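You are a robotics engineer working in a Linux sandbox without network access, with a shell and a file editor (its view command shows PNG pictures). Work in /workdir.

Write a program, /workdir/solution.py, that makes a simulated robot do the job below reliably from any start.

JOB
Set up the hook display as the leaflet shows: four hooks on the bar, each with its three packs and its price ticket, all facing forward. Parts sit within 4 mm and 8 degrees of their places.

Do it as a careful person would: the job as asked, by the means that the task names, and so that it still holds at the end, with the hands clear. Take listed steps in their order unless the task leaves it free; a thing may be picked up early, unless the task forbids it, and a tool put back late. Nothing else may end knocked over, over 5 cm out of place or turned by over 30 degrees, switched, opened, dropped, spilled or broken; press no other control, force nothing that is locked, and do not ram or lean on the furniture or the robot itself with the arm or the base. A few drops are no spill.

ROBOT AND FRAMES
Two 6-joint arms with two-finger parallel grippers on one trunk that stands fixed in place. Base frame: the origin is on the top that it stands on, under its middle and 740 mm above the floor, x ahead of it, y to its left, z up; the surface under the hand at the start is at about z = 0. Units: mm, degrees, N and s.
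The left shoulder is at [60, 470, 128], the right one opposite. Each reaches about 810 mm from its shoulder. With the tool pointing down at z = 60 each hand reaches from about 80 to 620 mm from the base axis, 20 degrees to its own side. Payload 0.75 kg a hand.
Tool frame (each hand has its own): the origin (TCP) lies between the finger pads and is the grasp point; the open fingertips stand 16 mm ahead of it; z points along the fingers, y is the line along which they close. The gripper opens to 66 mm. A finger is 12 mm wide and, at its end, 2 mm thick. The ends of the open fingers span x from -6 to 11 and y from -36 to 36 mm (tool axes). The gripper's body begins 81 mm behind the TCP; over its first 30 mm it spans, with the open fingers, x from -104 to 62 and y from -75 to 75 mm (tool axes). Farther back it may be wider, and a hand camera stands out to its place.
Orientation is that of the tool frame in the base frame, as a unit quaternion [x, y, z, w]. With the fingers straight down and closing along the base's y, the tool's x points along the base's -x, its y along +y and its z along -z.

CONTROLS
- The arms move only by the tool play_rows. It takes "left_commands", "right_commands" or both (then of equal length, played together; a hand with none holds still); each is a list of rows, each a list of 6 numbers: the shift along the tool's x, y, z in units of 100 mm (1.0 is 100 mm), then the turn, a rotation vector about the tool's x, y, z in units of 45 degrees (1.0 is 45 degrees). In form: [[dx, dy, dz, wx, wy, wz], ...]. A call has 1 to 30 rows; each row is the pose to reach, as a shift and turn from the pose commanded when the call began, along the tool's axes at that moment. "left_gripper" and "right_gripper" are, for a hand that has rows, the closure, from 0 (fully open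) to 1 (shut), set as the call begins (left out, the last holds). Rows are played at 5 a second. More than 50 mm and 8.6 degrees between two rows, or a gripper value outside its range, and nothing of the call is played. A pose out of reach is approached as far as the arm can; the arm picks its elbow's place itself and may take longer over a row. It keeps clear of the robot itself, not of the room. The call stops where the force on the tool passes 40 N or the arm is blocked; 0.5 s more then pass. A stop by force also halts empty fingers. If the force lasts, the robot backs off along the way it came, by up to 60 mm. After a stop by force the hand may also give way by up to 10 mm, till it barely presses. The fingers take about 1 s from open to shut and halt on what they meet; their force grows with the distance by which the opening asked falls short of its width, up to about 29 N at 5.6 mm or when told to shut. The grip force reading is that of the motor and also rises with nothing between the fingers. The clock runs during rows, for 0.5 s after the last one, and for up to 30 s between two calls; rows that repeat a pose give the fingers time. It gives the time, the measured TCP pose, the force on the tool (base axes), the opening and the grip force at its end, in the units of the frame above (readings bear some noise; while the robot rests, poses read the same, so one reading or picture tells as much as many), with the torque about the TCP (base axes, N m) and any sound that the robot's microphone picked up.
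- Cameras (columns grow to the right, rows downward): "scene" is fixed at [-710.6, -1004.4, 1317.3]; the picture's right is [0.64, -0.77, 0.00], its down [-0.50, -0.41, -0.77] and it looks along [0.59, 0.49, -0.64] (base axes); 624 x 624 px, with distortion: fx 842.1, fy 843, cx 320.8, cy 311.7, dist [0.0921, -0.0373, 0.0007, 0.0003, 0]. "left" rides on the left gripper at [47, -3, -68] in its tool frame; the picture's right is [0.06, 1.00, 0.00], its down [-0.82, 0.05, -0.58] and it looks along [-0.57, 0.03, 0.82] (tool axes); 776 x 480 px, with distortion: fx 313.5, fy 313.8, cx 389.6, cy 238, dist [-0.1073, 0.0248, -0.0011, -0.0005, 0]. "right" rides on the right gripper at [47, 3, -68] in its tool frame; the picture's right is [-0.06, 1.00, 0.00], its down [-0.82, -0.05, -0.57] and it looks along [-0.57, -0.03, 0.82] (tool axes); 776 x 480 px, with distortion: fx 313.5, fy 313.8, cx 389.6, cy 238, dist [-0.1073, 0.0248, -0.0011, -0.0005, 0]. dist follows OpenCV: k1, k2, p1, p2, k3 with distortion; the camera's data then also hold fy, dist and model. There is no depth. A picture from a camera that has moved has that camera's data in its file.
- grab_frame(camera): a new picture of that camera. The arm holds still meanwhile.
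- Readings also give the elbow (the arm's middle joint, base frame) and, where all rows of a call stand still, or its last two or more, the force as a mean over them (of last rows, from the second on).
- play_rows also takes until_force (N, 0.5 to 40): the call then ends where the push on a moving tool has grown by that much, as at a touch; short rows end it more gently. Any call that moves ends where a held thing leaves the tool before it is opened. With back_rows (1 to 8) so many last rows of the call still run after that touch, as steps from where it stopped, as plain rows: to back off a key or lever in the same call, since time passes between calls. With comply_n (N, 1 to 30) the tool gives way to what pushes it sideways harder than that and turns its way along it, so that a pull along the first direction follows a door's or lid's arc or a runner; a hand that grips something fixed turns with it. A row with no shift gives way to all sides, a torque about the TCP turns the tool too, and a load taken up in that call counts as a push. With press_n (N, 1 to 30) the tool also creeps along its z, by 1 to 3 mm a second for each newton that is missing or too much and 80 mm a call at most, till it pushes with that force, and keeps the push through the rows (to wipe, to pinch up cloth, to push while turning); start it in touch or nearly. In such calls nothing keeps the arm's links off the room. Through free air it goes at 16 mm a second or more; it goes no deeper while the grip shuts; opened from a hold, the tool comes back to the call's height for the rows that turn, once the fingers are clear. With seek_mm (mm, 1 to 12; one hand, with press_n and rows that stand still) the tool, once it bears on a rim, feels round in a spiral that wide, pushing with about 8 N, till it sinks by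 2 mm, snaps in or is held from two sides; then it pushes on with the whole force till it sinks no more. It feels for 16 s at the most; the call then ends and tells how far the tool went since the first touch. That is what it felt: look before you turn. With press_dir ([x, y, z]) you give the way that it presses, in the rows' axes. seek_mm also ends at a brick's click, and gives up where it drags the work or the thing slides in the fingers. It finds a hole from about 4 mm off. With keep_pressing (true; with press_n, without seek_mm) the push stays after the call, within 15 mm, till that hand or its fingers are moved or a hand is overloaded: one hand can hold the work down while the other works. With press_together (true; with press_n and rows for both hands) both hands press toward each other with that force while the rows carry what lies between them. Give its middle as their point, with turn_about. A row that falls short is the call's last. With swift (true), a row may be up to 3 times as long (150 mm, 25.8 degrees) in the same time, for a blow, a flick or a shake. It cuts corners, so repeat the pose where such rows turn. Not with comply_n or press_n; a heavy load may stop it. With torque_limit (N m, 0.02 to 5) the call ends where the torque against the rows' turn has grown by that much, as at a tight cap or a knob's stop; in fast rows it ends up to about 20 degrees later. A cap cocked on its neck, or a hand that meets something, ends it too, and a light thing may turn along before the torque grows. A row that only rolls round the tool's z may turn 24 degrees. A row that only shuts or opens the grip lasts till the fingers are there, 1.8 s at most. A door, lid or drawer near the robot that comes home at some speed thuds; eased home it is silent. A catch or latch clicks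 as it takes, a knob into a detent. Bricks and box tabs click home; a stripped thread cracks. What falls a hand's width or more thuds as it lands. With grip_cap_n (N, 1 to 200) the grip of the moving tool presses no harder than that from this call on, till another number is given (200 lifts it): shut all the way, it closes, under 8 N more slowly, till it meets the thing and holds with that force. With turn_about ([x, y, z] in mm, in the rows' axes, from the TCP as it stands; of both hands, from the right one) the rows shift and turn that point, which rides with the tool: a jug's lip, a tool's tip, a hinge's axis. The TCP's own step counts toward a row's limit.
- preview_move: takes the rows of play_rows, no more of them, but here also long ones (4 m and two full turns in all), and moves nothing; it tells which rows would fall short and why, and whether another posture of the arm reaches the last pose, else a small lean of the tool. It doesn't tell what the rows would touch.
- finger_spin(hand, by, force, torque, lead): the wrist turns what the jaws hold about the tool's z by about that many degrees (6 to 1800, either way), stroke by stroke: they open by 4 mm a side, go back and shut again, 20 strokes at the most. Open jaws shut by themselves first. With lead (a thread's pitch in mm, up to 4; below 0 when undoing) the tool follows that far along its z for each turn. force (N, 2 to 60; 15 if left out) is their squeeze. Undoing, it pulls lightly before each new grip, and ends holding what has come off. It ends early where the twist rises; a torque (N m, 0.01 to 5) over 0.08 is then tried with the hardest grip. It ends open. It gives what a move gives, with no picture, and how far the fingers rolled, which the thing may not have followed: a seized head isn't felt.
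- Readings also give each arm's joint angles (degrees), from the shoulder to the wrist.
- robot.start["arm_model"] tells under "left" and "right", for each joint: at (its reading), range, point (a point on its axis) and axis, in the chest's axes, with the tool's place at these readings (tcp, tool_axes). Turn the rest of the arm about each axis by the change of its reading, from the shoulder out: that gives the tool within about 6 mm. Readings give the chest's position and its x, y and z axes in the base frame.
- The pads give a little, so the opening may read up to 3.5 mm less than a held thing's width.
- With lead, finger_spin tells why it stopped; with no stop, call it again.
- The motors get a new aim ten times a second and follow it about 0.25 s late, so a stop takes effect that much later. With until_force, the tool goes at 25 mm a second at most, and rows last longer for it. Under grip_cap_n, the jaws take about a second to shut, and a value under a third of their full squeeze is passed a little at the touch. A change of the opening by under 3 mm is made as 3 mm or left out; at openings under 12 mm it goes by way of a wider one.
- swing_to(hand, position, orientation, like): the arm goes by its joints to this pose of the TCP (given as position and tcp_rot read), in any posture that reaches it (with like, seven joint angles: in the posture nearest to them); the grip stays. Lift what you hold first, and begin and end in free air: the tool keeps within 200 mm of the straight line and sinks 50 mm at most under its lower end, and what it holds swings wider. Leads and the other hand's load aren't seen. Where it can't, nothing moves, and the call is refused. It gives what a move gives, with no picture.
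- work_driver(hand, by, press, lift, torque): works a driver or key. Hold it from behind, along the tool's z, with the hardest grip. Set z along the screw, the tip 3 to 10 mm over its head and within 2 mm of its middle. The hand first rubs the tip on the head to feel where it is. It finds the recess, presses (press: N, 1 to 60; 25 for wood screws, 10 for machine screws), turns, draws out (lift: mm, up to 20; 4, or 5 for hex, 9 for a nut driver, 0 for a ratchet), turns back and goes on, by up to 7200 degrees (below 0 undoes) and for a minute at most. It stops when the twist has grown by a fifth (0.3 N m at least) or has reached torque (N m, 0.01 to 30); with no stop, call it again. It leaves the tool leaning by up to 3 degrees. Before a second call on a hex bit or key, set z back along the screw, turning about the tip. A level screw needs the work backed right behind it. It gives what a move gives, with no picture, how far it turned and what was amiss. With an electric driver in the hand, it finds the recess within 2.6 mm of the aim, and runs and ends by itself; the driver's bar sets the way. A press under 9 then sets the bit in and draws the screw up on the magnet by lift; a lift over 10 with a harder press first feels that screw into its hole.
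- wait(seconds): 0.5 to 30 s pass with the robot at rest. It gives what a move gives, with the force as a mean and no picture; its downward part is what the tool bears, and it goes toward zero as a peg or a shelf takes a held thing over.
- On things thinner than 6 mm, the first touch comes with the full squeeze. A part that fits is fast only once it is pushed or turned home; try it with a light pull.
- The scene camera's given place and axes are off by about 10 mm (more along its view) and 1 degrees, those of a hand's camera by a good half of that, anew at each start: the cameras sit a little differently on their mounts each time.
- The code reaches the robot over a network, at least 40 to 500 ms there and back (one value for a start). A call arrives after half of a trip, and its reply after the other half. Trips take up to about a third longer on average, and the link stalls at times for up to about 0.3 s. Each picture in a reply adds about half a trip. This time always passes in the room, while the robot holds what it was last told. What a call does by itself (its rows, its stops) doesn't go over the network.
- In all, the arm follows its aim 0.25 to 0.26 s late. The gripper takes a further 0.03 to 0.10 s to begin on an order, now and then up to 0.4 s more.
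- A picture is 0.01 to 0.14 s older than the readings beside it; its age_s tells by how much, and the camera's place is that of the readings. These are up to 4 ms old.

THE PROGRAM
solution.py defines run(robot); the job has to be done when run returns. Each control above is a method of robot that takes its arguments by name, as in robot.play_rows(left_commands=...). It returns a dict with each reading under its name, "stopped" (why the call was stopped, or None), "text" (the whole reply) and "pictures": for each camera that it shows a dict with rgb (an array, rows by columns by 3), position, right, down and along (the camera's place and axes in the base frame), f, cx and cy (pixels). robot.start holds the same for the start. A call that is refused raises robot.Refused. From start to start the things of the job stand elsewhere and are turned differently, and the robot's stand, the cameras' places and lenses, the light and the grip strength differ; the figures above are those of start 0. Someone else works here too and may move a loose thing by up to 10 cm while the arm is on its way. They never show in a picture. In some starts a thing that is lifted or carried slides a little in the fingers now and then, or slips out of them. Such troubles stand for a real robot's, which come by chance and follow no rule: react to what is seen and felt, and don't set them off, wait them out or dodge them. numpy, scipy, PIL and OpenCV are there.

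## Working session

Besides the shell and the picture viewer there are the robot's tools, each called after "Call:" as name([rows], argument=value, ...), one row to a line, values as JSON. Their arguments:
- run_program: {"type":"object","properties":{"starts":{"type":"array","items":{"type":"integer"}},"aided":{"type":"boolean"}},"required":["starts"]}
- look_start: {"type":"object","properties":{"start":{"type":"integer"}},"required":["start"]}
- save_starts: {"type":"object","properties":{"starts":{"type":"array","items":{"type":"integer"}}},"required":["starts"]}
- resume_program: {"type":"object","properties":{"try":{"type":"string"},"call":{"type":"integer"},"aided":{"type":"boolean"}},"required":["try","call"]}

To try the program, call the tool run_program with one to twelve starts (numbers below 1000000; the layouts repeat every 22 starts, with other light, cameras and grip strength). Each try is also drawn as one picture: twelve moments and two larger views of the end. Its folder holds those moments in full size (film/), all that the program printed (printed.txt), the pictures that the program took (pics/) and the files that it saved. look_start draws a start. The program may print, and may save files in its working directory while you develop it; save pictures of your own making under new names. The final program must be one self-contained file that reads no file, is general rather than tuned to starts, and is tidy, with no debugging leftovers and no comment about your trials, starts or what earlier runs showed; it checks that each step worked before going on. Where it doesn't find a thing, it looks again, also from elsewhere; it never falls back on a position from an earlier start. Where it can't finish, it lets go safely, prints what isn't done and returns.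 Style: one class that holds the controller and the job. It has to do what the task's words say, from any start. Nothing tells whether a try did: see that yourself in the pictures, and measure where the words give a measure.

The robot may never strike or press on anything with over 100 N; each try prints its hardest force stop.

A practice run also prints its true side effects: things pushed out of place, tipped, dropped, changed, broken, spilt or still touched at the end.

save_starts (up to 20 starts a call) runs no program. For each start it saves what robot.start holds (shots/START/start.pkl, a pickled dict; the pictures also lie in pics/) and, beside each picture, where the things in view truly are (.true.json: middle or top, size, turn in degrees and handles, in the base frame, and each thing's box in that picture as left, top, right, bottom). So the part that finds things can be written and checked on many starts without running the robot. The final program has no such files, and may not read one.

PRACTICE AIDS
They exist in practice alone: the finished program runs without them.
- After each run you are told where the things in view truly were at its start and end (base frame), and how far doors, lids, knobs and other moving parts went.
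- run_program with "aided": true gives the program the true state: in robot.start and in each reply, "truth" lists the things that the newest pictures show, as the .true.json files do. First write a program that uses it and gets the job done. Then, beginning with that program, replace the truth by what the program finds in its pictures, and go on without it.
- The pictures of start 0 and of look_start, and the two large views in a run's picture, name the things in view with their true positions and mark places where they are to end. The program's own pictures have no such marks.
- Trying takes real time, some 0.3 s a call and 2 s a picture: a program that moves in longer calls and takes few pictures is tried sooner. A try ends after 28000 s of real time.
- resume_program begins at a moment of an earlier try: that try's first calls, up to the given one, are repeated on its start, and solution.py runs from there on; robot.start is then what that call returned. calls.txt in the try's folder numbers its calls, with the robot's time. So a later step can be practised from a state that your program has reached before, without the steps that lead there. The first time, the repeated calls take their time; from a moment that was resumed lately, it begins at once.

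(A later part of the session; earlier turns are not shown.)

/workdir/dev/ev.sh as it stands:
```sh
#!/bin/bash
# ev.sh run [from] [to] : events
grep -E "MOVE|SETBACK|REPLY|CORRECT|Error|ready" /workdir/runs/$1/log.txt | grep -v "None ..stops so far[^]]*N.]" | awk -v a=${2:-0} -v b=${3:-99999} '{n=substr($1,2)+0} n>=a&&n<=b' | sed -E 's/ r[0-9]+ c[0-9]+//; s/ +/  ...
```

```bash
cd /workdir; for r in 75 97 81 103 87; do echo == $r; W=170 dev/ev.sh 035_start$r | grep -v "ready\|Error"; done
```

```text
== 75
[39 t148] MOVE left red pack [303 94 67] -> [230 94 101] cost 0.5 a [0.3 0. -1. ] c [0. 1. 0.] plan 25s
[55 t197] MOVE left blue pack [394 -99 61 ] -> [105 94 91] cost 2.7 a [0. 0.7 -0.7] c [1. 0. 0.] plan 2.0s
[76 t237] MOVE right hook [508 -83 22] -> [256 -137 30 ] cost 7.9 a [0. -0.2 -1. ] c [0.7 -0.7 0.2] plan 3.1s
[83 t259] SETBACK the hand no longer fits at a hook
[83 t259] MOVE right hook [505 -83 16] -> [254 -122 31] cost 12 a [-0.1 -0.1 -1. ] c [0.4 -0.9 0.1] plan 84s
[107 t337] MOVE left hook [426 504 21] -> hook 1 cost 2.9 a [0.2 0. -1. ] c [-0. -1. -0.] plan 0.4s
[133 t383] MOVE right hook [204 -131 23] -> hook 4 cost 3.6 a [0.1 0. -1. ] c [0. 1. 0.] plan 0.3s
== 97
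[49 t170] MOVE right red pack [304 95 66] -> [256 45 101] cost 1.0 a [0.7 0. -0.7] c [0. 1. 0.] plan 23s
[67 t223] MOVE right blue pack [394 -98 61] -> [231 -129 91] cost 2.7 a [0. 0.7 -0.7] c [-1. -0. -0.] plan 2.4s
[83 t254] MOVE right hook [507 -82 22] -> [256 -210 30 ] cost 9.3 a [0. -0.2 -1. ] c [0.6 -0.8 0.1] plan 3.2s
[91 t276] SETBACK the hand no longer fits at a hook
[91 t276] MOVE right hook [507 -83 16] -> [144 -174 31] cost 10 a [0.5 -0.2 -0.9] c [0.5 0.9 0.1] plan 41s
[106 t335] SETBACK the fingers missed a hook
[106 t335] MOVE right hook [508 -81 22] -> [128 -136 30 ] cost 11 a [-0. -0.2 -1. ] c [0.6 -0.8 0.1] plan 24s
[127 t407] MOVE left hook [427 508 23 ] -> hook 1 cost 2.9 a [0.2 0. -1. ] c [-0. -1. -0.] plan 0.3s
== 81
[49 t137] MOVE left blue pack [386 74 61] -> [230 197 91] cost 3.3 a [-0.5 0. -0.9] c [-0. -1. -0.] plan 136s
[66 t194] MOVE right green pack [376 -28 51] -> [205 -127 71] cost 3.8 a [0.3 0. -1. ] c [-0. -1. -0.] plan 1.7s
[85 t232] MOVE right hook [263 53 22] -> hook 4 cost 2.3 a [0.3 0. -1. ] c [0. 1. 0.] plan 4.5s
[106 t268] MOVE left hook [174 367 22] -> hook 1 cost 2.7 a [0.2 0. -1. ] c [0. 1. 0.] plan 4.3s
[114 t284] SETBACK a hook is not where it was
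[118 t300] MOVE left hook [422 493 22] -> hook 1 cost 2.1 a [0.2 0. -1. ] c [0. 1. 0.] plan 4.4s
[143 t346] MOVE left hook [495 313 22] -> [145 -48 31] cost 3.8 a [-0.2 0. -1. ] c [-0. -1. -0.] plan 5.3s
== 103
[43 t147] MOVE left blue pack [387 74 61] -> [206 197 91] cost 2.4 a [-0.5 0. -0.9] c [-0. -1. -0.] plan 28s
[62 t207] MOVE right yellow pack [471 -0.2 56] -> [156 -52 81] cost 10 a [-0.4 0.8 -0.4] c [0.7 0.5 0.5] plan 25s
[66 t243] SETBACK the hand no longer fits at a yellow pack
[66 t243] MOVE right green pack [375 -29 50] -> [156 -52 71] cost 1.7 a [0.3 0. -1. ] c [-0. -1. -0.] plan 26s
[81 t295] MOVE right yellow pack [470 0. 56] -> [156 -152 81] cost 12 a [0.4 -0.9 -0.4] c [0.6 0.5 -0.6] plan 26s
[103 t352] SETBACK the fingers missed a yellow pack
[103 t352] MOVE left yellow pack [471 -0.3 57] -> [81 147 81] cost 21 a [0.5 0.8 -0.1] c [-0.8 0.5 -0.1] plan 26s
[107 t392] SETBACK the hand no longer fits at a yellow pack
[107 t392] MOVE right yellow pack [472 -1. 56] -> [81 -127 81] cost 13 a [-0.4 0.8 -0.4] c [-0.6 0. 0.8] plan 25s
[129 t452] REPLY stopped in row 3 (right hand): the held thing left the tool
[131 t455] SETBACK a yellow pack slipped out of the right hand
[138 t468] MOVE left red pack [523 183 66] -> [231 -152 101] cost 3.3 a [0.7 0. -0.7] c [-0. -1. -0.] plan 29s
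== 87
[44 t122] MOVE left yellow pack [483 25 56] -> [102 47 81] cost 8.8 a [-0.7 -0.2 -0.7] c [0.7 -0.3 -0.7] plan 29s
[71 t197] MOVE left green pack [373 70 51] -> [202 247 71] cost 2.3 a [0. 0.3 -1. ] c [1. 0. 0.] plan 1.7s
[89 t229] MOVE left hook [353 403 23 ] -> hook 1 cost 2.0 a [0. 0. -1.] c [0. 1. 0.] plan 0.4s
[114 t267] MOVE left hook [316 523 22] -> hook 2 cost 2.2 a [0.2 0. -1. ] c [-0. -1. -0.] plan 0.3s
[140 t304] MOVE left hook [646 506 22] -> hook 3 cost 3.3 a [0. -0.5 -0.9] c [1. 0. 0.] plan 0.5s
```

```bash
cd /workdir && ls && wc -l src/*.py && ls runs | tail -30 && cat dev/stub.py && cat dev/build.sh
```

```text
__pycache__
core.py
crop.py
dev
old
pics
runs
shots
solution.py
src
src_v1
src_v2
src_v3
src_v4
src_v5
start0
tmp
   279 src/a_geometry.py
   182 src/b_arm.py
   381 src/b_things.py
   394 src/c_vision.py
   432 src/d_bench.py
   240 src/e_plan.py
   816 src/f_job.py
  2724 total
032_start46
032_start49
032_start50
032_start52
032_start53
032_start54
032_start56
032_start57
032_start58
032_start61
032_start62
033_start64
033_start65
034_start65
034_start66
034_start67
034_start68
034_start70
034_start72
034_start73
034_start77
034_start80
034_start81
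034_start82
034_start85
035_start103
035_start75
035_start81
035_start87
035_start97
import sys; sys.path.insert(0,'/workdir/dev')
from devjob import *
def run(robot):
    j=Dev(robot); core.print=lambda *a: j.log(*a) if str(a[0]).startswith('Setback') else print(str(a[0])[:100])
    try: j.run()
    except Exception as e:
        j.log(traceback.format_exc()); print('crash',e)
#!/bin/bash
cd /workdir; cat src/*.py > core.py
```

```bash
cd /workdir && cat src/f_job.py
```

```text
# ------------------------------------------------------------------------------------------ job

class Setback(Exception):
    """A step did not work out; the job goes on from what is seen then."""


class Job:
    """The controller of both arms, and the job that it does with them."""

    def __init__(self, robot):
        self.robot = robot
        self.dice = np.random.default_rng(0)
        self.arms = [Arm(name, robot.start) for name in ('left', 'right')]
        self.bench = None
        self.knocks = 0  # moves that were stopped by force

    def other(self, arm):
        return self.arms[arm is self.arms[0]]

    # ---------------------------------------------------------------------------------- motion

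    def play(self, arm, poses, **options):
        """Commands some poses, one a row."""
        for k in range(0, len(poses), 20):
            batch = poses[k:k + 20]
            rows = [[*p[:3, 3] / 100, *turn_of(p) / 45] for p in inverse(arm.aim) @ batch]
            try:
                reply = self.robot.play_rows(**{arm.name + '_commands': rows}, **options)
            except self.robot.Refused as refusal:
                raise Setback(f'a move of the {arm.name} arm was refused') from refusal
            arm.aim, stop = batch[-1], reply['stopped']
            self.note(reply)
            if stop or 'out of reach' in reply['text']:
                for each in self.arms if stop else [arm]:
                    each.lose_aim()
                self.knocks += bool(stop) and 'left the tool' not in stop
                self.check_load(arm)
                raise Setback(f'the {arm.name} arm {"was stopped" if stop else "fell short"}')
        self.check_load(arm)

    def note(self, reply):
        for arm in self.arms:
            arm.note(reply)
            if arm.load:
                arm.load.pose = arm.tool @ inverse(arm.grip.tool)

    def check_load(self, arm):
        """Notices when the load has slipped out of the fingers, or nearly so."""
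        part = arm.load
        if part and arm.width < arm.grip.least:
            self.note(self.robot.wait(seconds=1.5))
            if arm.width > 0.6:
                arm.grip = arm.grip.slid(arm.width)
                self.look(arm)
                raise Setback(f'a {part.kind} slid in the {arm.name} hand')
            arm.load = None
            self.bench.forget(part)
            self.set_fingers(arm, arm.grip.opening)
            raise Setback(f'a {part.kind} slipped out of the {arm.name} hand')

    def follow(self, arm, path, touching=False):
        """Leads the joints through some angles, making up for their sag and friction."""
        ways, turned, poses = np.zeros(6), arm.angles, [arm.aim]
        for joints in path:
            ways = np.where(abs(joints - turned) > 0.08, np.sign(joints - turned), ways)
            turned = np.where((joints - turned) * ways > 0, joints, turned)
            last, goal = poses[-1], arm.command(joints, ways)
            step = difference(goal, last)
            count = int(max(np.linalg.norm(step[:3]) / 48, np.linalg.norm(step[3:]) / 8.4)) + 1
            poses += [between(last, goal, (k + 1) / count) for k in range(count)]
        self.play(arm, poses[1:])
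        if np.linalg.norm(difference(arm.frames(path[-1])[5], arm.read)) > 25:
            arm.lose_aim()
            raise Setback(f'the {arm.name} arm is not where it was sent')
        if not touching:
            arm.learn_lag(ways)

    @staticmethod
    def eased(rows):
        """Shares of a move that takes so many rows at full speed, begun and ended gently."""
        steps = np.r_[0.4, np.ones(int(rows)), 0.4]
        return np.cumsum(steps) / steps.sum()

    def swing(self, arm, waypoints):
        """Goes from one set of joint angles to the next; at half the pace once it has knocked into something."""
        path, a, pace = [], arm.angles, np.array([42, 7.8]) / (2 if self.knocks else 1)
        for b in waypoints:
            tools = [arm.frames(a + (b - a) * share)[5] for share in np.linspace(0, 1, 6)]
            steps = np.array([difference(p, q) for p, q in zip(tools, tools[1:])]).reshape(-1, 2, 3)
            path += [a + (b - a) * share for share in self.eased(5 * (np.linalg.norm(steps, axis=2) / pace).max())]
            a = b
        self.follow(arm, path)

    def go(self, arm, goal):
        """Goes to some joint angles by a clear route."""
        room = Room(self.bench.obstacles() + self.other(arm).bodies())
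        waypoints = None if goal is None else route(arm, arm.angles, goal, room, self.dice)
        if waypoints is None:
            raise Setback(f'the {arm.name} arm finds no clear route')
        arm.away = True
        self.swing(arm, waypoints)
        arm.away = goal is not arm.parked

    def travel(self, arm, goal):
        """The same, with the other arm out of the way unless that holds something."""
        other = self.other(arm)
        if other.away and not other.load:
            self.go(other, other.parked)
        self.go(arm, goal)

    def glide(self, arm, tools, pace=14, touching=False):
        """Moves the tool along straight lines, by so many mm a row."""
        path, a = [], arm.read
        for b in map(arm.reading_for, tools):
            rows = np.linalg.norm(difference(b, a) * [1, 1, 1, 3, 3, 3]) / pace
            path += [arm.joints(between(a, b, share)) for share in self.eased(rows)]
            a = b
        self.follow(arm, path, touching)

    def settle(self, arm, tool, within, point=(0, 0, 0)):
        """Brings a point of the tool to within some mm of its place, along each base axis. Every joint
        that is moved stops a little off its aim, so only those that matter are. Returns the miss."""
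        weights = np.r_[np.ones(3) / within, np.ones(3) * 0.5]
        for attempt in range(12):
            miss = difference(tool, arm.tool, point)
            if np.linalg.norm(miss * weights) < 0.9 + attempt / 10 or attempt == (11 if np.linalg.norm(miss) < 5 else 3):
                break
            levers = leverage(arm.read[:3, :3] @ point) @ arm.levers(arm.angles)[0] * weights[:, None]
            choices = []
            for used in list(itertools.product((0, 1), repeat=6))[1:]:
                step = np.linalg.solve((levers * used).T @ (levers * used) + np.eye(6) * 0.02,
                                       (levers * used).T @ (miss * weights))
                choices.append((np.sum((levers @ step - miss * weights) ** 2) + np.sum((0.12 * levers * used) ** 2)
                                + 9 * np.sum((abs(step) < 0.09) * used), step))
            self.follow(arm, [arm.angles + min(choices, key=lambda choice: choice[0])[1]])
        return difference(tool, arm.tool, point)[:3]

    def set_fingers(self, arm, width, squeeze=200):
        self.play(arm, [arm.aim], grip_cap_n=squeeze, **{arm.name + '_gripper': 1 - width / 66})

    # --------------------------------------------------------------------------------- looking

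    def photograph(self, arm):
        view = View(self.robot.grab_frame(camera=arm.name)['pictures'][arm.name], arm.gains)
        arm.read, arm.view = view.pose @ inverse(arm.stated_mount), view
        view.riders = arm.riders()
        return view

    def look(self, arm):
        """Takes a picture and learns what it can from it."""
        view = self.photograph(arm)
        if arm.load:
            self.bench.find_in_hand(view, arm)
            view.riders.append((arm.load.shape, inverse(arm.grip.tool @ arm.mount)))
        view.pose = arm.tool @ arm.mount
        self.bench.study(view, arm)
        if arm.load:
            arm.load.pose = arm.tool @ inverse(arm.grip.tool)
        return view

    def find_camera(self, arm):
        """Measures the camera's place on the hand from how it sees the fingers. Returns whether that worked."""
        view, tips = self.photograph(arm), [Body(*finger) for finger in fingers(arm.width)]
        view.riders = []
        for attempt in range(30):
            view.pose = shifted(arm.stated_mount, self.dice.normal(size=3) * min(3 * attempt, 9))
            view.loosen([8, 8, 8, 0.4, 0.4, 0.4], arm.stated_mount)
            if [hunt(view, view, tips) for _ in range(2)][-1] > 0.95:
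                arm.mount = view.pose
                return True
        return False

    def get_ready(self):
        """Measures each camera's place with the fingers held before the wall, then finds the stand."""
        for arm in self.arms:
            self.swing(arm, [arm.parked])
            for tilt in (65, 75, 55):
                self.swing(arm, [arm.joints(pose((390, arm.side * 330, 340), pointing(0, tilt)))])
                if self.find_camera(arm):
                    break
            self.swing(arm, [arm.parked])
        for (x, y, heading), arm in itertools.product(((190, 210, -40), (160, 90, -15), (250, 330, -65)), self.arms):
            self.swing(arm, [arm.joints(pose((x, arm.side * y, 330), pointing(arm.side * heading, 8)))])
            view = self.photograph(arm)
            view.pose = arm.tool @ arm.mount
            origin = Bench.find_stand(view, arm.tool[:3, 3])
            if origin is not None:
                self.bench, arm.away = Bench(origin, self.arms, self.dice), True
                self.bench.study(view, arm)
                return True
            self.swing(arm, [arm.parked])
        return False

    def outlooks(self, arm, points, heading=180, tilts=(-25, 30), ranges=(230, 420)):
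        """Some poses of the tool, within reach, in which its camera is aimed at these points."""
        tools = []
        for target in self.dice.choice(points, 600):
            axes = pointing(self.dice.uniform(-heading, heading), self.dice.uniform(*tilts))
            ray = axes @ unit(np.array([self.dice.uniform(-0.7, -0.1), self.dice.uniform(-0.3, 0.3), 1]))
            tool = pose(target - ray * self.dice.uniform(*ranges) - axes @ arm.mount[:3, 3], axes)
            if HEADROOM + 25 < tool[2, 3] < 400 and len(tools) < 50 and arm.slack(arm.joints(tool)) > 4:
                tools.append(tool)
        return tools

    def vantage(self, choices, points, then=None):
        """Of some tool poses for each arm, the arm and the joint angles that give the best view of
        some points, for the least travel to there and on to where the arm is to go then."""
        holders = [body for arm in self.arms if arm.load for body in arm.bodies()]
        bodies, options = self.bench.things() + holders, []
        for arm, tools in choices.items():
            view = copy.copy(arm.view)
            view.riders = arm.riders()
            for tool in tools:
                view.pose, joints = tool @ arm.mount, arm.joints(tool)
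                effort = travel_length(arm.angles, joints) + 700 * self.other(arm).away
                if then is not None:
                    effort += 3 * travel_length(joints, then)
                options.append((self.bench.coverage(view, points, bodies).mean() / (1500 + effort), arm, tool))
        room, holder = Room(self.bench.obstacles()), Room(holders)
        for gain, arm, tool in sorted(options, key=lambda option: -option[0]):
            joints = arm.reach(tool)
            if gain > 0 and joints is not None:
                placed = arm.laden(joints)
                if height(placed) == HEADROOM and room.clear(placed, 18) and holder.clear(placed, 60):
                    return arm, joints
        return None, None

    def survey(self):
        """Looks about till every part is found and has been seen well, or looking brings no more."""
        bench = self.bench
        for count in range(36):
            unsure, missing = [part for part in bench.parts if part.unsure], bench.missing()
            points = [bench.cells] + [part.surroundings() for part in unsure]
            if count % 3 == 2 and any(kind.name == 'ticket' for kind in missing):
                points += [apply(at, Z * 35) for at in bench.sockets()] * 6
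            weights, points = bench.unseen * bool(missing), np.vstack(points)
            if not unsure and weights.sum() < 2:
                break
            weights = np.r_[weights, [4] * (len(points) - len(weights))]
            points = self.dice.choice(points, 300, p=weights / weights.sum())
            unread = next((part for part in unsure if part.trusted), None)
            choices = {arm: [tool for tool in self.outlooks(arm, points) if not unread or unread.shows_face(tool @ arm.mount)]
                       for arm in self.arms}
            arm, joints = self.vantage(choices, points)
            if arm is None:
                break
            self.travel(arm, joints)
            view = self.look(arm)
            for part in unsure:
                telling = not part.trusted or part.shows_face(view.pose)
                part.looks += bench.coverage(view, part.middle[None], [])[0] * telling + 0.15
            bench.unseen *= 0.95

    # -------------------------------------------------------------------------------- planning

    def source(self, part, bodies=None):
        bodies = self.bench.obstacles(part) if bodies is None else bodies
        for arm in self.arms:
            if arm.load is part:
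                return Station(part.shape, [part.pose], bodies + arm.bodies()[1:])
        return Station(part.shape, way_up(part, bodies), bodies + self.bench.beyond(part), allowance=part.allowance)

    def target(self, slot, part):
        return Station(part.shape, slot.way(), self.bench.obstacles(part), slot, slot.failures)

    def pickups(self, part, bodies=None):
        """The ways to get hold of a part, as the beginnings of moves."""
        for arm in self.arms:
            if arm.load is part:
                return [Move(0, arm, part, arm.grip, ())]
        source = self.source(part, bodies)
        return [Move(grip.cost + 0.6 * self.other(arm).away + part.failures + part.misgiving(grip), arm, part, grip,
                     (source,)) for arm in self.arms for grip in part.kind.grips + part.grips if source.way]

    def awkwardness(self, part, bodies):
        """What it costs to get hold of a part among some bodies."""
        move = cheapest(self.pickups(part, bodies), 5)
        return move.cost - part.failures if move else np.inf

    def examine(self, part):
        """Searches for further grips if the usual ones leave little room at a part. If none leaves
        enough, less has to do."""
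        lasting = self.bench.lasting(part)
        for bodies, bearable in ((lasting, 3.5), (self.bench.obstacles(part), 9)):
            source = self.source(part, bodies)
            if source.way and part.searches < 6 and self.awkwardness(part, bodies) > bearable + 3 * bool(part.grips):
                part.searches += 1
                for arm in self.arms:
                    part.grips += source.improvise(arm, part.kind.holds, self.dice)
                if self.awkwardness(part, lasting) == np.inf:
                    part.allowance = min(1.5 * part.searches, 6)
                    self.examine(part)
< truncated lines 295-494 >
... @ tool)[:3, :3])
            for step in (1, 1, 2, 1):
                if source.rate(arm, grip) + 0.1 * grip.skew < 8:
                    grip = source.polish(arm, grip, step, self.dice)[1]
        outside = source.way_in(arm, grip)
        if outside is None:
            raise Setback(f'the hand no longer fits at a {part.kind}')
        return grip, source.way, outside

    def take(self, arm, part, grip):
        """Looks at a part from afar and from near, grips it and lifts it."""
        grip, way, outside = self.approach(arm, part, grip, part.pose @ grip.tool)
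        near, giver, slot = arm.reach(outside), self.other(arm), part.slot
        tools = [shifted(outside, Z * up - outside[:3, 2] * back) for back in (20, 50, 80, 110, 140) for up in (0, 40)]
        tools += [arm.frames(near - [0, back, 0, 0, 0, 0])[5] for back in (10, 16)]
        tools += self.outlooks(arm, part.surroundings(), tilts=(-25, 60 if giver.load else 30))
        if abs(arm.width - 66) > 3:
            self.set_fingers(arm, 66)
        _, joints = self.vantage({arm: tools}, part.surroundings(), near)
        if joints is not None:
            self.travel(arm, joints)
            self.look(arm)
        for _ in range(3):
            grip, way, outside = self.approach(arm, part, grip, outside)
            if abs(arm.width - grip.opening) > 3:
                self.set_fingers(arm, grip.opening)
            self.travel(arm, arm.reach(outside))
            before, part.nearest = part.pose, np.inf
            view = self.look(arm)
            grip, way, outside = self.approach(arm, part, grip, outside)
            if part.seen == view.number and np.linalg.norm(difference(part.pose, before)) < 7:
                break
        else:
            if not giver.load:
                self.bench.forget(part)
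            raise Setback(f'a {part.kind} does not show clearly')
        self.grasp(arm, part, grip, outside)
        if giver.load:
            self.let_go(giver, Station(part.shape, way, self.bench.obstacles() + arm.bodies()[1:]))
        else:
            self.lift(arm, way, slot)
        self.look(arm)

    def lift(self, arm, way, slot):
        """Draws the load free along its way up. One that does not come along is left where it was."""
        part, tools = arm.load, [shifted(arm.tool, (at - way[-1])[:3, 3]) for at in way[::-1]]
        try:
            self.glide(arm, tools[1:])
            if np.linalg.norm(difference(tools[-1], arm.tool)) > 15:
                raise Setback(f'a {part.kind} is held fast')
        except Setback:
            if arm.load:
                self.glide(arm, tools[:1], touching=True)
                self.let_go(arm, Station(part.shape, way[-1:], self.bench.obstacles(), slot))
                part.moves += 1
            raise

    def grasp(self, arm, part, grip, outside):
        """Goes in from a pose outside and closes the fingers on a part. Fingertips that are to be
        near the table are set down on it."""
        tool = part.pose @ grip.tool
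        above = shifted(tool, Z * max(3 - lowest(hand(tool, grip.opening)), 0))
        self.glide(arm, [outside, above] if np.linalg.norm(difference(outside, arm.tool)) > 4 else [above])
        if np.linalg.norm(self.settle(arm, above, 1.6)) < 5:
            if above[2, 3] > tool[2, 3]:
                self.glide(arm, [between(above, tool, 1.8)], 3, True)
            self.set_fingers(arm, 0, part.kind.squeeze(grip))
        if not grip.least < arm.width < grip.width + 2.5:
            self.set_fingers(arm, grip.opening)
            self.glide(arm, [outside])
            part.question()
            self.look(arm)
            raise Setback(f'the fingers missed a {part.kind}')
        arm.load, arm.grip = part, grip.closed(inverse(arm.tool) @ tool, arm.width)
        if part.slot:
            part.slot.part, part.slot = None, None

    def let_go(self, arm, station):
        """Opens the fingers and draws the hand back."""
        part, grip = arm.load, copy.copy(arm.grip)
        outside, tool = station.way_in(arm, grip), station.way[-1] @ grip.tool
        arm.load = None
        part.leave(station.slot)
        self.set_fingers(arm, grip.opening, part.kind.squeeze(grip))
        self.glide(arm, [shifted(arm.tool, -28 * tool[:3, 2] if outside is None else (outside - tool)[:3, 3])])

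    def keep_watch(self, arm):
        """Brings the other hand to where its camera faces this one's load."""
        watcher, part = self.other(arm), arm.load
        self.set_fingers(watcher, 66)
        points = apply(part.pose, part.kind.skin[part.kind.normals[:, 0] < -0.9][::6] * 1.3 - X * 2)
        tools = [tool for _ in range(5) for tool in self.outlooks(watcher, points, 50, (20, 80), (190, 340))
                 if part.shows_face(tool @ watcher.mount, 0.6)]
        joints = self.vantage({watcher: tools}, points)[1]
        if joints is not None:
            self.go(watcher, joints)

    def find_load(self, arm):
        """Whether the pictures show just how the load is held. For a ticket, that takes the other hand's camera."""
        part, watcher, view = arm.load, self.other(arm), self.look(arm)
        for attempt in range(4 if part.kind.name == 'ticket' else 0):
            if attempt or not watcher.away:
                self.keep_watch(arm)
            view = self.look(watcher)
            if part.seen == view.number:
                break
        return part.seen == view.number

    def reassess(self, arm, station):
        """Looks at the load and at where it is to go. Returns that station as it is then known."""
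        part, slot = arm.load, station.slot
        if slot is None:
            self.look(arm)
        elif not self.find_load(arm):
            arm.grip = arm.grip.slid(arm.width)
            raise Setback(f'the {part.kind} does not show in the hand')
        station = Station(part.shape, slot.way() if slot else station.way, self.bench.obstacles(), slot)
        free = self.bench.is_open(slot) if slot else station.rooms[0].clear([(part.shape, station.way[0])], 10)
        if not free or station.way_in(arm, arm.grip) is None:
            raise Setback(f'the {part.kind} cannot be put down as it is held')
        return station

    def put(self, arm, station):
        """Brings the load to a slot, a spot or the other hand, lets go of it there and looks at it."""
        part, slot, taking = arm.load, station.slot, station.taking
        self.travel(arm, arm.reach(station.way[0] @ arm.grip.tool))
        for _ in range(4):
            station = self.reassess(arm, station)
            miss = np.linalg.norm(difference(station.way[0], part.pose, part.shape.middle))
            if miss < 6:
                break
            if miss < 15:
                self.carry(arm, station.way[:1])
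            else:
                self.travel(arm, arm.reach(station.way[0] @ arm.grip.tool))
        if taking:
            self.take(taking.arm, part, taking.grip)
            return
        if slot:
            self.mount(arm, slot)
        else:
            self.set_down(arm, station.way[-1])
        self.let_go(arm, station)
        self.look(arm)

    def carry(self, arm, way, within=None):
        """Moves the load through some poses of its own. Returns by how much it misses the last."""
        if np.linalg.norm(difference(way[0], arm.load.pose)[3:]) > 25:
            raise Setback(f'the {arm.load.kind} has turned in the hand')
        self.glide(arm, [at @ arm.grip.tool for at in way], 10)
        return self.align(arm, way[-1], within)

    def align(self, arm, at, within=None):
        """By how much the load misses a pose, after it was brought to within some mm of it."""
        tool, point = at @ arm.grip.tool, apply(inverse(arm.grip.tool), arm.load.kind.point)
        return difference(tool, arm.tool, point)[:3] if within is None else self.settle(arm, tool, within, point)

    def lower(self, arm, at, rise):
        """Moves the load slowly to some mm above a pose. Returns how much higher it stays."""
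        self.glide(arm, [at @ pose(Z * rise) @ arm.grip.tool], 3, True)
        return -self.align(arm, at @ pose(Z * rise))[2]

    def set_down(self, arm, at):
        """Sets the load on the table."""
        self.carry(arm, [shifted(at, Z * 6)], 2.5)
        self.lower(arm, shifted(at, Z * -1.5), 0)
        arm.load.pose = pose(arm.load.pose[:3, 3] * [1, 1, 0] + at[:3, 3] * Z, at[:3, :3])

    def mount(self, arm, slot):
        """Fits the load into a slot, or else backs out along the way it came."""
        part = arm.load
        try:
            {'hook': self.seat, 'pack': self.thread, 'ticket': self.insert}[part.kind.name](arm, slot)
        except Setback:
            if arm.load:
                way = slot.way()
                far = np.linalg.norm(np.array(way + [part.pose])[:, :3, 3] - way[-1][:3, 3], axis=1)
                back = way[max(np.sum(far > far[-1]) - 1, 0)::-1]
                self.carry(arm, [pose(at[:3, 3], part.pose[:3, :3]) for at in back], 3)
            raise

    def seat(self, arm, slot):
        """Lowers a hook into its notch on the bar."""
        way = slot.way()
        for _ in range(4):
            self.carry(arm, way[1:2], 2)
            self.look(arm)
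            self.align(arm, way[1], (1, 0.8, 3))
            if self.lower(arm, way[2], 8) < 4:
                self.fine_tune(arm, slot)
                self.look(arm)
                if arm.load.pose[2, 3] < way[2][2, 3] + 2.5:
                    return
        raise Setback('a hook does not go onto the bar')

    def thread(self, arm, slot):
        """Slides a pack along the prong to its place."""
        way = slot.way()
        self.align(arm, way[0], (4, 1.5, 1.5))
        for stage in (way[1:3], way[3:4]):
            if np.linalg.norm(self.carry(arm, stage)) > 6:
                raise Setback('a pack does not go onto the prong')
        self.look(arm)
        self.fine_tune(arm, slot)

    def fine_tune(self, arm, slot):
        """Brings a hook to the very middle of its notch, or a pack to its very place along the prong."""
        end = slot.way()[-1]
        if slot.kind is HOOKS:
            self.carry(arm, [shifted(end, Z * 3)], (3, 0.5, 3))
            self.lower(arm, end, -1.5)
        else:
            self.carry(arm, [end], (0.5, 1.8, 1.5))

    def insert(self, arm, slot):
        """Sticks a ticket into its hook. It taps about till the stem sinks in, while the other hand watches."""
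        target = self.target(slot, arm.load)
        for tap in range(24):
            self.carry(arm, slot.way()[1:2])
            if tap % 3 == 0:
                self.reassess(arm, target)
            end = slot.way()[-1] @ pose(self.dice.normal(size=3) * (1, 1.3, 0) * min(tap / 12, 0.9))
            if np.linalg.norm(self.carry(arm, [end @ pose(Z * 16)], (0.8, 0.8, 2))) > 5:
                break
            if all(self.lower(arm, end, rise) < stuck for rise, stuck in ((9, 2), (5, 3), (-1, 6))):
                if self.find_load(arm) and np.linalg.norm(self.align(arm, slot.way()[-1])) < 5:
                    return
        raise Setback('a ticket does not go into its hook')

    def correct(self, slot):
        """Takes hold of a part that sits too far off its place, and sets it right. Packs on the
        same prong give way to the fingers. A ticket is drawn out, to be stuck in anew."""
        part = slot.part
        slot.adjustments += 1
        if part.kind.name == 'ticket':
            if move := cheapest(self.pickups(part)):
                self.take(move.arm, part, move.grip)
            return
        mates = [other for other in self.bench.parts if other.placed and other.kind is part.kind and slot.hook]
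        station = Station(part.shape, [part.pose], self.bench.obstacles(part, *mates), slot)
        move = cheapest([Move(grip.cost + travel_length(arm.angles, arm.joints(part.pose @ grip.tool)) / 100,
                              arm, part, grip, (station,)) for arm in self.arms for grip in part.kind.firm])
        if move:
            arm, outside = move.arm, station.way_in(move.arm, move.grip)
            self.set_fingers(arm, move.grip.opening)
            self.travel(arm, arm.reach(outside))
            part.nearest = np.inf
            self.look(arm)
            if slot.filled and slot.astray(self.bench.covered(slot)):
                self.grasp(arm, part, move.grip, outside)
                try:
                    self.carry(arm, [shifted(part.pose, Z * 3)])
                    self.look(arm)
                    self.fine_tune(arm, slot)
                finally:
                    if arm.load:
                        self.let_go(arm, station)
                self.look(arm)

    # ------------------------------------------------------------------------------------ work

    def advance(self):
        """Makes one move toward the finished display. False once there is none left to make."""
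        bench = self.bench
        if not any(arm.load for arm in self.arms):
            self.survey()
            for slot in bench.astray():
                self.correct(slot)
                return True
        slots = self.due()
        if not slots:
            return False
        move = self.next_move(slots)
        if move is None:
            for slot in slots:
                slot.failures += 2
            bench.unseen[:] = 1
            return True
        station = move.stations[0]
        try:
            if not move.arm.load:
                self.take(move.arm, move.part, move.grip)
            if station.way_in(move.arm, copy.copy(move.arm.grip)) is not None:
                self.put(move.arm, station)
        except Setback:
            (station.slot if move.arm.load and station.slot else move.part).failures += 1
            move.part.snags.append(move.grip)
            raise
        return True

    def work(self):
        for _ in range(120):
            try:
                if self.knocks > 3 or not self.advance():
                    break
            except Setback as setback:
                print(f'Setback: {setback}.')

    def finish(self):
        """Puts down what is still held, gets the hands clear and tells how things stand."""
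        for arm in sorted(self.arms, key=lambda arm: not arm.load) * 3:
            try:
                if arm.load and (move := self.relay(arm.load)):
                    self.put(arm, move.stations[0])
                if arm.away:
                    self.go(arm, arm.parked)
            except Setback as setback:
                print(f'Setback: {setback}.')
        undone = [slot.name for slot in self.bench.slots if not slot.done]
        print('Not done: ' + ', '.join(undone) + '.' if undone else 'The display is set up.')

    def run(self):
        if not self.get_ready():
            print('Not done: the stand is nowhere to be seen.')
            return
        self.work()
        self.bench.doubt_all()
        self.work()
        self.finish()


def run(robot):
    Job(robot).run()
```

```bash
cd /workdir && sed -n 290,500p src/f_job.py
```

```text
                for arm in self.arms:
                    part.grips += source.improvise(arm, part.kind.holds, self.dice)
                if self.awkwardness(part, lasting) == np.inf:
                    part.allowance = min(1.5 * part.searches, 6)
                    self.examine(part)
                return

    def delivery(self, parts, slots, bearable=np.inf):
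        """The best move that takes one of the parts straight to one of the slots, unless it is too awkward."""
        moves = []
        for part in parts:
            pickups = [move for move in self.pickups(part) if move.grip.cost < FIRM]
            for target in (self.target(slot, part) for slot in slots if slot.kind is part.kind):
                moves += [move._replace(cost=move.cost + target.cost, stations=(target,) + move.stations)
                          for move in pickups]
        move = cheapest(moves)
        return move if move and move.cost < bearable + 2 * move.part.moves else None

    def spots(self, part, rest, avoid):
        """Free places on the table where a part could rest in a given way. They are clear of the
        display, unless the part is due and so will not stay."""
        bench = self.bench
        passing = avoid is None and any(slot.kind is part.kind for slot in self.due())
        bodies = bench.obstacles(part) + [bench.display] * (not passing)
        room, spots = Room(bodies), []
        cells = bench.cells[(bench.cells[:, 0] > 70) & (bench.cells[:, 0] < bench.origin[0] - 60)
                            & (abs(bench.cells[:, 1]) < 600)]
        if avoid is not None:
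            cells = cells[np.linalg.norm((cells - avoid)[:, :2], axis=1) > 190]
        odds = 1 + 4 * (abs(cells[:, 1]) < 150)
        for space in (48, 32, 20):
            for cell in self.dice.choice(cells, 900, p=odds / odds.sum()):
                at = pose(rotation=turn(Z * self.dice.uniform(-180, 180) * self.dice.choice([0.2, 1]))) @ rest
                at = shifted(at, (cell - apply(at, part.shape.middle)) * [1, 1, 0])
                if len(spots) < 120 and room.clear([(part.shape, shifted(at, Z * 50))], space) and \
                        all(body is None for _, body in room.gaps([(part.shape, at)], 0.65 * space)):
                    hindering = gap(part.shape, at, DISPLAY, bench.display.pose, 48) < 48
                    if passing or not hindering:
                        spots.append(Station(part.shape, [shifted(at, Z * 40), at], bodies, None,
                                             (48 - space) / 14 + hindering))
            if len(spots) > 80:
                break
        return spots

    def goals(self, part, most):
        """Some arms and grips, as moves, with which a part could be fitted once its turn has come."""
        bench, goals = self.bench, []
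        slots = [slot for slot in bench.slots if slot.kind is part.kind and not slot.filled]
        for slot, arm in itertools.product(slots if part.kind is HOOKS else slots[:1], self.arms):
            target = Station(part.shape, slot.way(), bench.lasting(part))
            goals += itertools.islice(feasible([Move(grip.cost, arm, part, grip, (target,)) for grip in part.kind.firm]), most)
        return goals

    def relays(self, part, avoid=None):
        """Yields moves that put a part down elsewhere, the best first, each with whether the part
        could be taken to a slot from there."""
        goals, pickups = self.goals(part, 6), self.pickups(part)
        for rest in (*part.kind.rests[:4], grounded(part.shape, part.pose[:3, :3])):
            suited = [move for move in pickups if lowest([(HAND, rest @ move.grip.tool)]) > 8]
            by_arm = [feasible([move for move in suited if move.arm is arm]) for arm in self.arms]
            spots, tried = None, set()
            while len(tried) < 16 and (firsts := [move for moves in by_arm for move in itertools.islice(moves, 10)]):
                spots, moves = self.spots(part, rest, avoid) if spots is None else spots, []
                for spot in spots:
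                    onward = min((goal.cost + spot.strain(goal.arm, goal.grip) for goal in goals), default=np.inf)
                    far = np.linalg.norm((spot.way[-1] - part.pose)[:2, 3]) / 700
                    aside = np.linalg.norm((spot.way[-1][:3, 3] - self.bench.middle)[:2]) / 150
                    moves += [move._replace(cost=move.cost + spot.cost + far + min(onward, 8 + aside), stations=(spot,))
                              for move in firsts if spot not in tried]
                for move in feasible(moves, 400, tried):
                    tried.add(move.stations[0])
                    yield move, any(feasible([goal._replace(stations=move.stations) for goal in goals]))
            if tried:
                return

    def relay(self, part, avoid=None, makeshift=True):
        """The best of those moves from which the part can go on; else, as a makeshift, the best."""
        first = None
        for move, leads_on in self.relays(part, avoid):
            if leads_on:
                return move
            first = first or move
        return first if makeshift else None

    def meeting(self, giving, taking):
        """A move that begins as one does and leads to a place in the air where another can take over."""
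        def rate(at):
            place = Station(shape, [at], [])
            return sum(place.strain(move.arm, move.grip) + (at[2] @ move.grip.tool[:, 2] + 1) ** 2
                       for move in (giving, taking))

        shape, bodies = giving.part.shape, self.bench.obstacles(giving.part)
        poses = [pose(self.bench.middle + self.dice.uniform((-50, -60, 190), (20, 60, 280)), axes)
                 for axes in Rotation.random(1500, rng=self.dice).as_matrix()]
        for at in sorted(poses, key=rate)[:12]:
            cost = rate(at)
            for one, other in itertools.permutations((giving, taking)):
                links = [Body(*link) for link in other.arm.links(at @ other.grip.tool, other.grip.width)]
                cost += Station(shape, [at], bodies + links).access(one.arm, one.grip)[0]
            if cost < 2.5:
                return giving._replace(cost=giving.cost + cost, stations=(Station(shape, [at], bodies, taking=taking),))
        return None

    def handover(self, part):
        """A move that passes a part to the other hand, which can then fit it, or else pass it back."""
        def returns():
            for arm, grip in itertools.product(self.arms, part.kind.firm):
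                goal = next((goal for goal in goals if goal.arm is not arm and grip.suits(goal.grip)), None)
                if goal:
                    yield Move(grip.cost + goal.cost, arm, part, grip, ())

        pickups, goals = self.pickups(part), sorted(self.goals(part, 60), key=lambda move: move.cost)
        givings = [move for arm in self.arms
                   for move in itertools.islice(feasible([move for move in pickups if move.arm is arm]), 60)]
        for takings in (goals, returns()) if givings else ():
            pairs = sorted(((giving, taking) for taking in takings for giving in givings if giving.arm is not taking.arm),
                           key=lambda pair: pair[0].cost + 1.5 * pair[1].cost)
            for pair in itertools.islice((pair for pair in pairs[:6000] if pair[0].grip.suits(pair[1].grip)), 20):
                if move := self.meeting(*pair):
                    return move
        return None

    def clear_middle(self, part):
        """A move that makes room for a part where both hands can reach it."""
        def distance(other):
            return np.linalg.norm((other.middle - self.bench.middle)[:2])

        others = [p for p in self.bench.loose() if p is not part and p.slot is None and p.moves < 4 and distance(p) < 150]
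        if any(feasible(self.pickups(part))):
            return next(filter(None, (self.relay(p, self.bench.middle) for p in sorted(others, key=distance))), None)
        return None

    def unblock(self, part):
        """A move that clears away a neighbour which keeps the hand from a part."""
        def choices(*gone):
            return len(list(itertools.islice(feasible(self.pickups(part, self.bench.obstacles(part, *gone))), 6)))

        neighbours = sorted((p for p in self.bench.loose() if p is not part and p.kind.name != 'ticket' and p.moves < 4),
                            key=lambda p: np.linalg.norm(p.middle - part.middle))[:4]
        now = choices()
        if choices(*neighbours) > now:
            for count in (1, 2, 3, 4):
                for gone in itertools.combinations(neighbours, count):
                    if choices(*gone) > now:
                        move = next(filter(None, (self.relay(p, part.middle) for p in gone)), None)
                        if move:
                            return move
        return None

    def in_the_way(self, part):
        """Whether a loose part would hinder the display, or be hard to reach once that is full."""
        bench = self.bench
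        if part.kind.name == 'ticket' or part.failures > 5:
            return False
        distance = gap(part.shape, part.pose, DISPLAY, bench.display.pose, 150)
        if distance < 42:
            return True
        if not part.reachable and (distance < 150 or part.middle[0] > bench.origin[0]):
            part.reachable = not part.grips and self.awkwardness(part, bench.fixed + bench.bounds + [bench.display]) < 3.5
            return not part.reachable and not any(slot.filled for slot in bench.steps[1])
        return False

    def due(self):
        """The empty slots of the leaflet's first unfinished step."""
        for step in self.bench.steps:
            slots = [slot for slot in step if slot.failures < 6 and self.bench.is_open(slot)]
            if slots:
                return slots
        return []

    def next_move(self, slots):
        """What hinders is cleared away first; then the parts that are due go to their slots."""
        held = [arm.load for arm in self.arms if arm.load]
        loose = [part for part in self.bench.loose() if part.moves < 7 and not held]
        hindering = sorted(filter(self.in_the_way, loose), key=lambda part: (part.failures, -part.middle[2]))
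        wanted = sorted((part for part in held or loose if any(slot.kind is part.kind for slot in slots)),
                        key=lambda part: part.failures + part.moves)
        deliver = functools.partial(self.delivery, slots=slots)
        deliver_well = functools.partial(deliver, bearable=4.5)
        pass_on = functools.partial(self.relay, makeshift=False)
        direct = ((deliver_well, [wanted]), (pass_on, [part for part in wanted if part.kind.name != 'ticket']),
                  (self.handover, [part for part in wanted if len(part.snags) < 4 or not held]), (deliver, [wanted]))
        for planner, parts in (*direct, (self.relay, held)) if held else (
                (self.examine, hindering), (deliver_well, [hindering] * (len(hindering) == 1)),
                (self.relay, hindering), (self.unblock, hindering), *direct,
                (self.examine, wanted), (self.unblock, wanted),
                (self.relay, [part for part in wanted if not part.moves or part.pose[2, 2] < 0.9]),
                (self.clear_middle, wanted), (self.relay, wanted)):
            move = next(filter(None, map(planner, parts)), None)
            if move:
                return move
        return None

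    # -------------------------------------------------------------------------------- handling

    def approach(self, arm, part, grip, tool):
        """The grip, the part's way up and the hand's way in, for the part as it was last seen. A grip
        that was searched for keeps the tool turned as it was, or is searched for afresh."""
        if part not in self.bench.parts:
            raise Setback(f'a {part.kind} is not where it was')
        source = self.source(part)
        if source.way is None:
            raise Setback(f'a {part.kind} is caught')
        if grip.hold:
            grip = grip.hold.grip(grip.shares, (inverse(part.pose) @ tool)[:3, :3])
            for step in (1, 1, 2, 1):
                if source.rate(arm, grip) + 0.1 * grip.skew < 8:
                    grip = source.polish(arm, grip, step, self.dice)[1]
        outside = source.way_in(arm, grip)
        if outside is None:
            raise Setback(f'the hand no longer fits at a {part.kind}')
```

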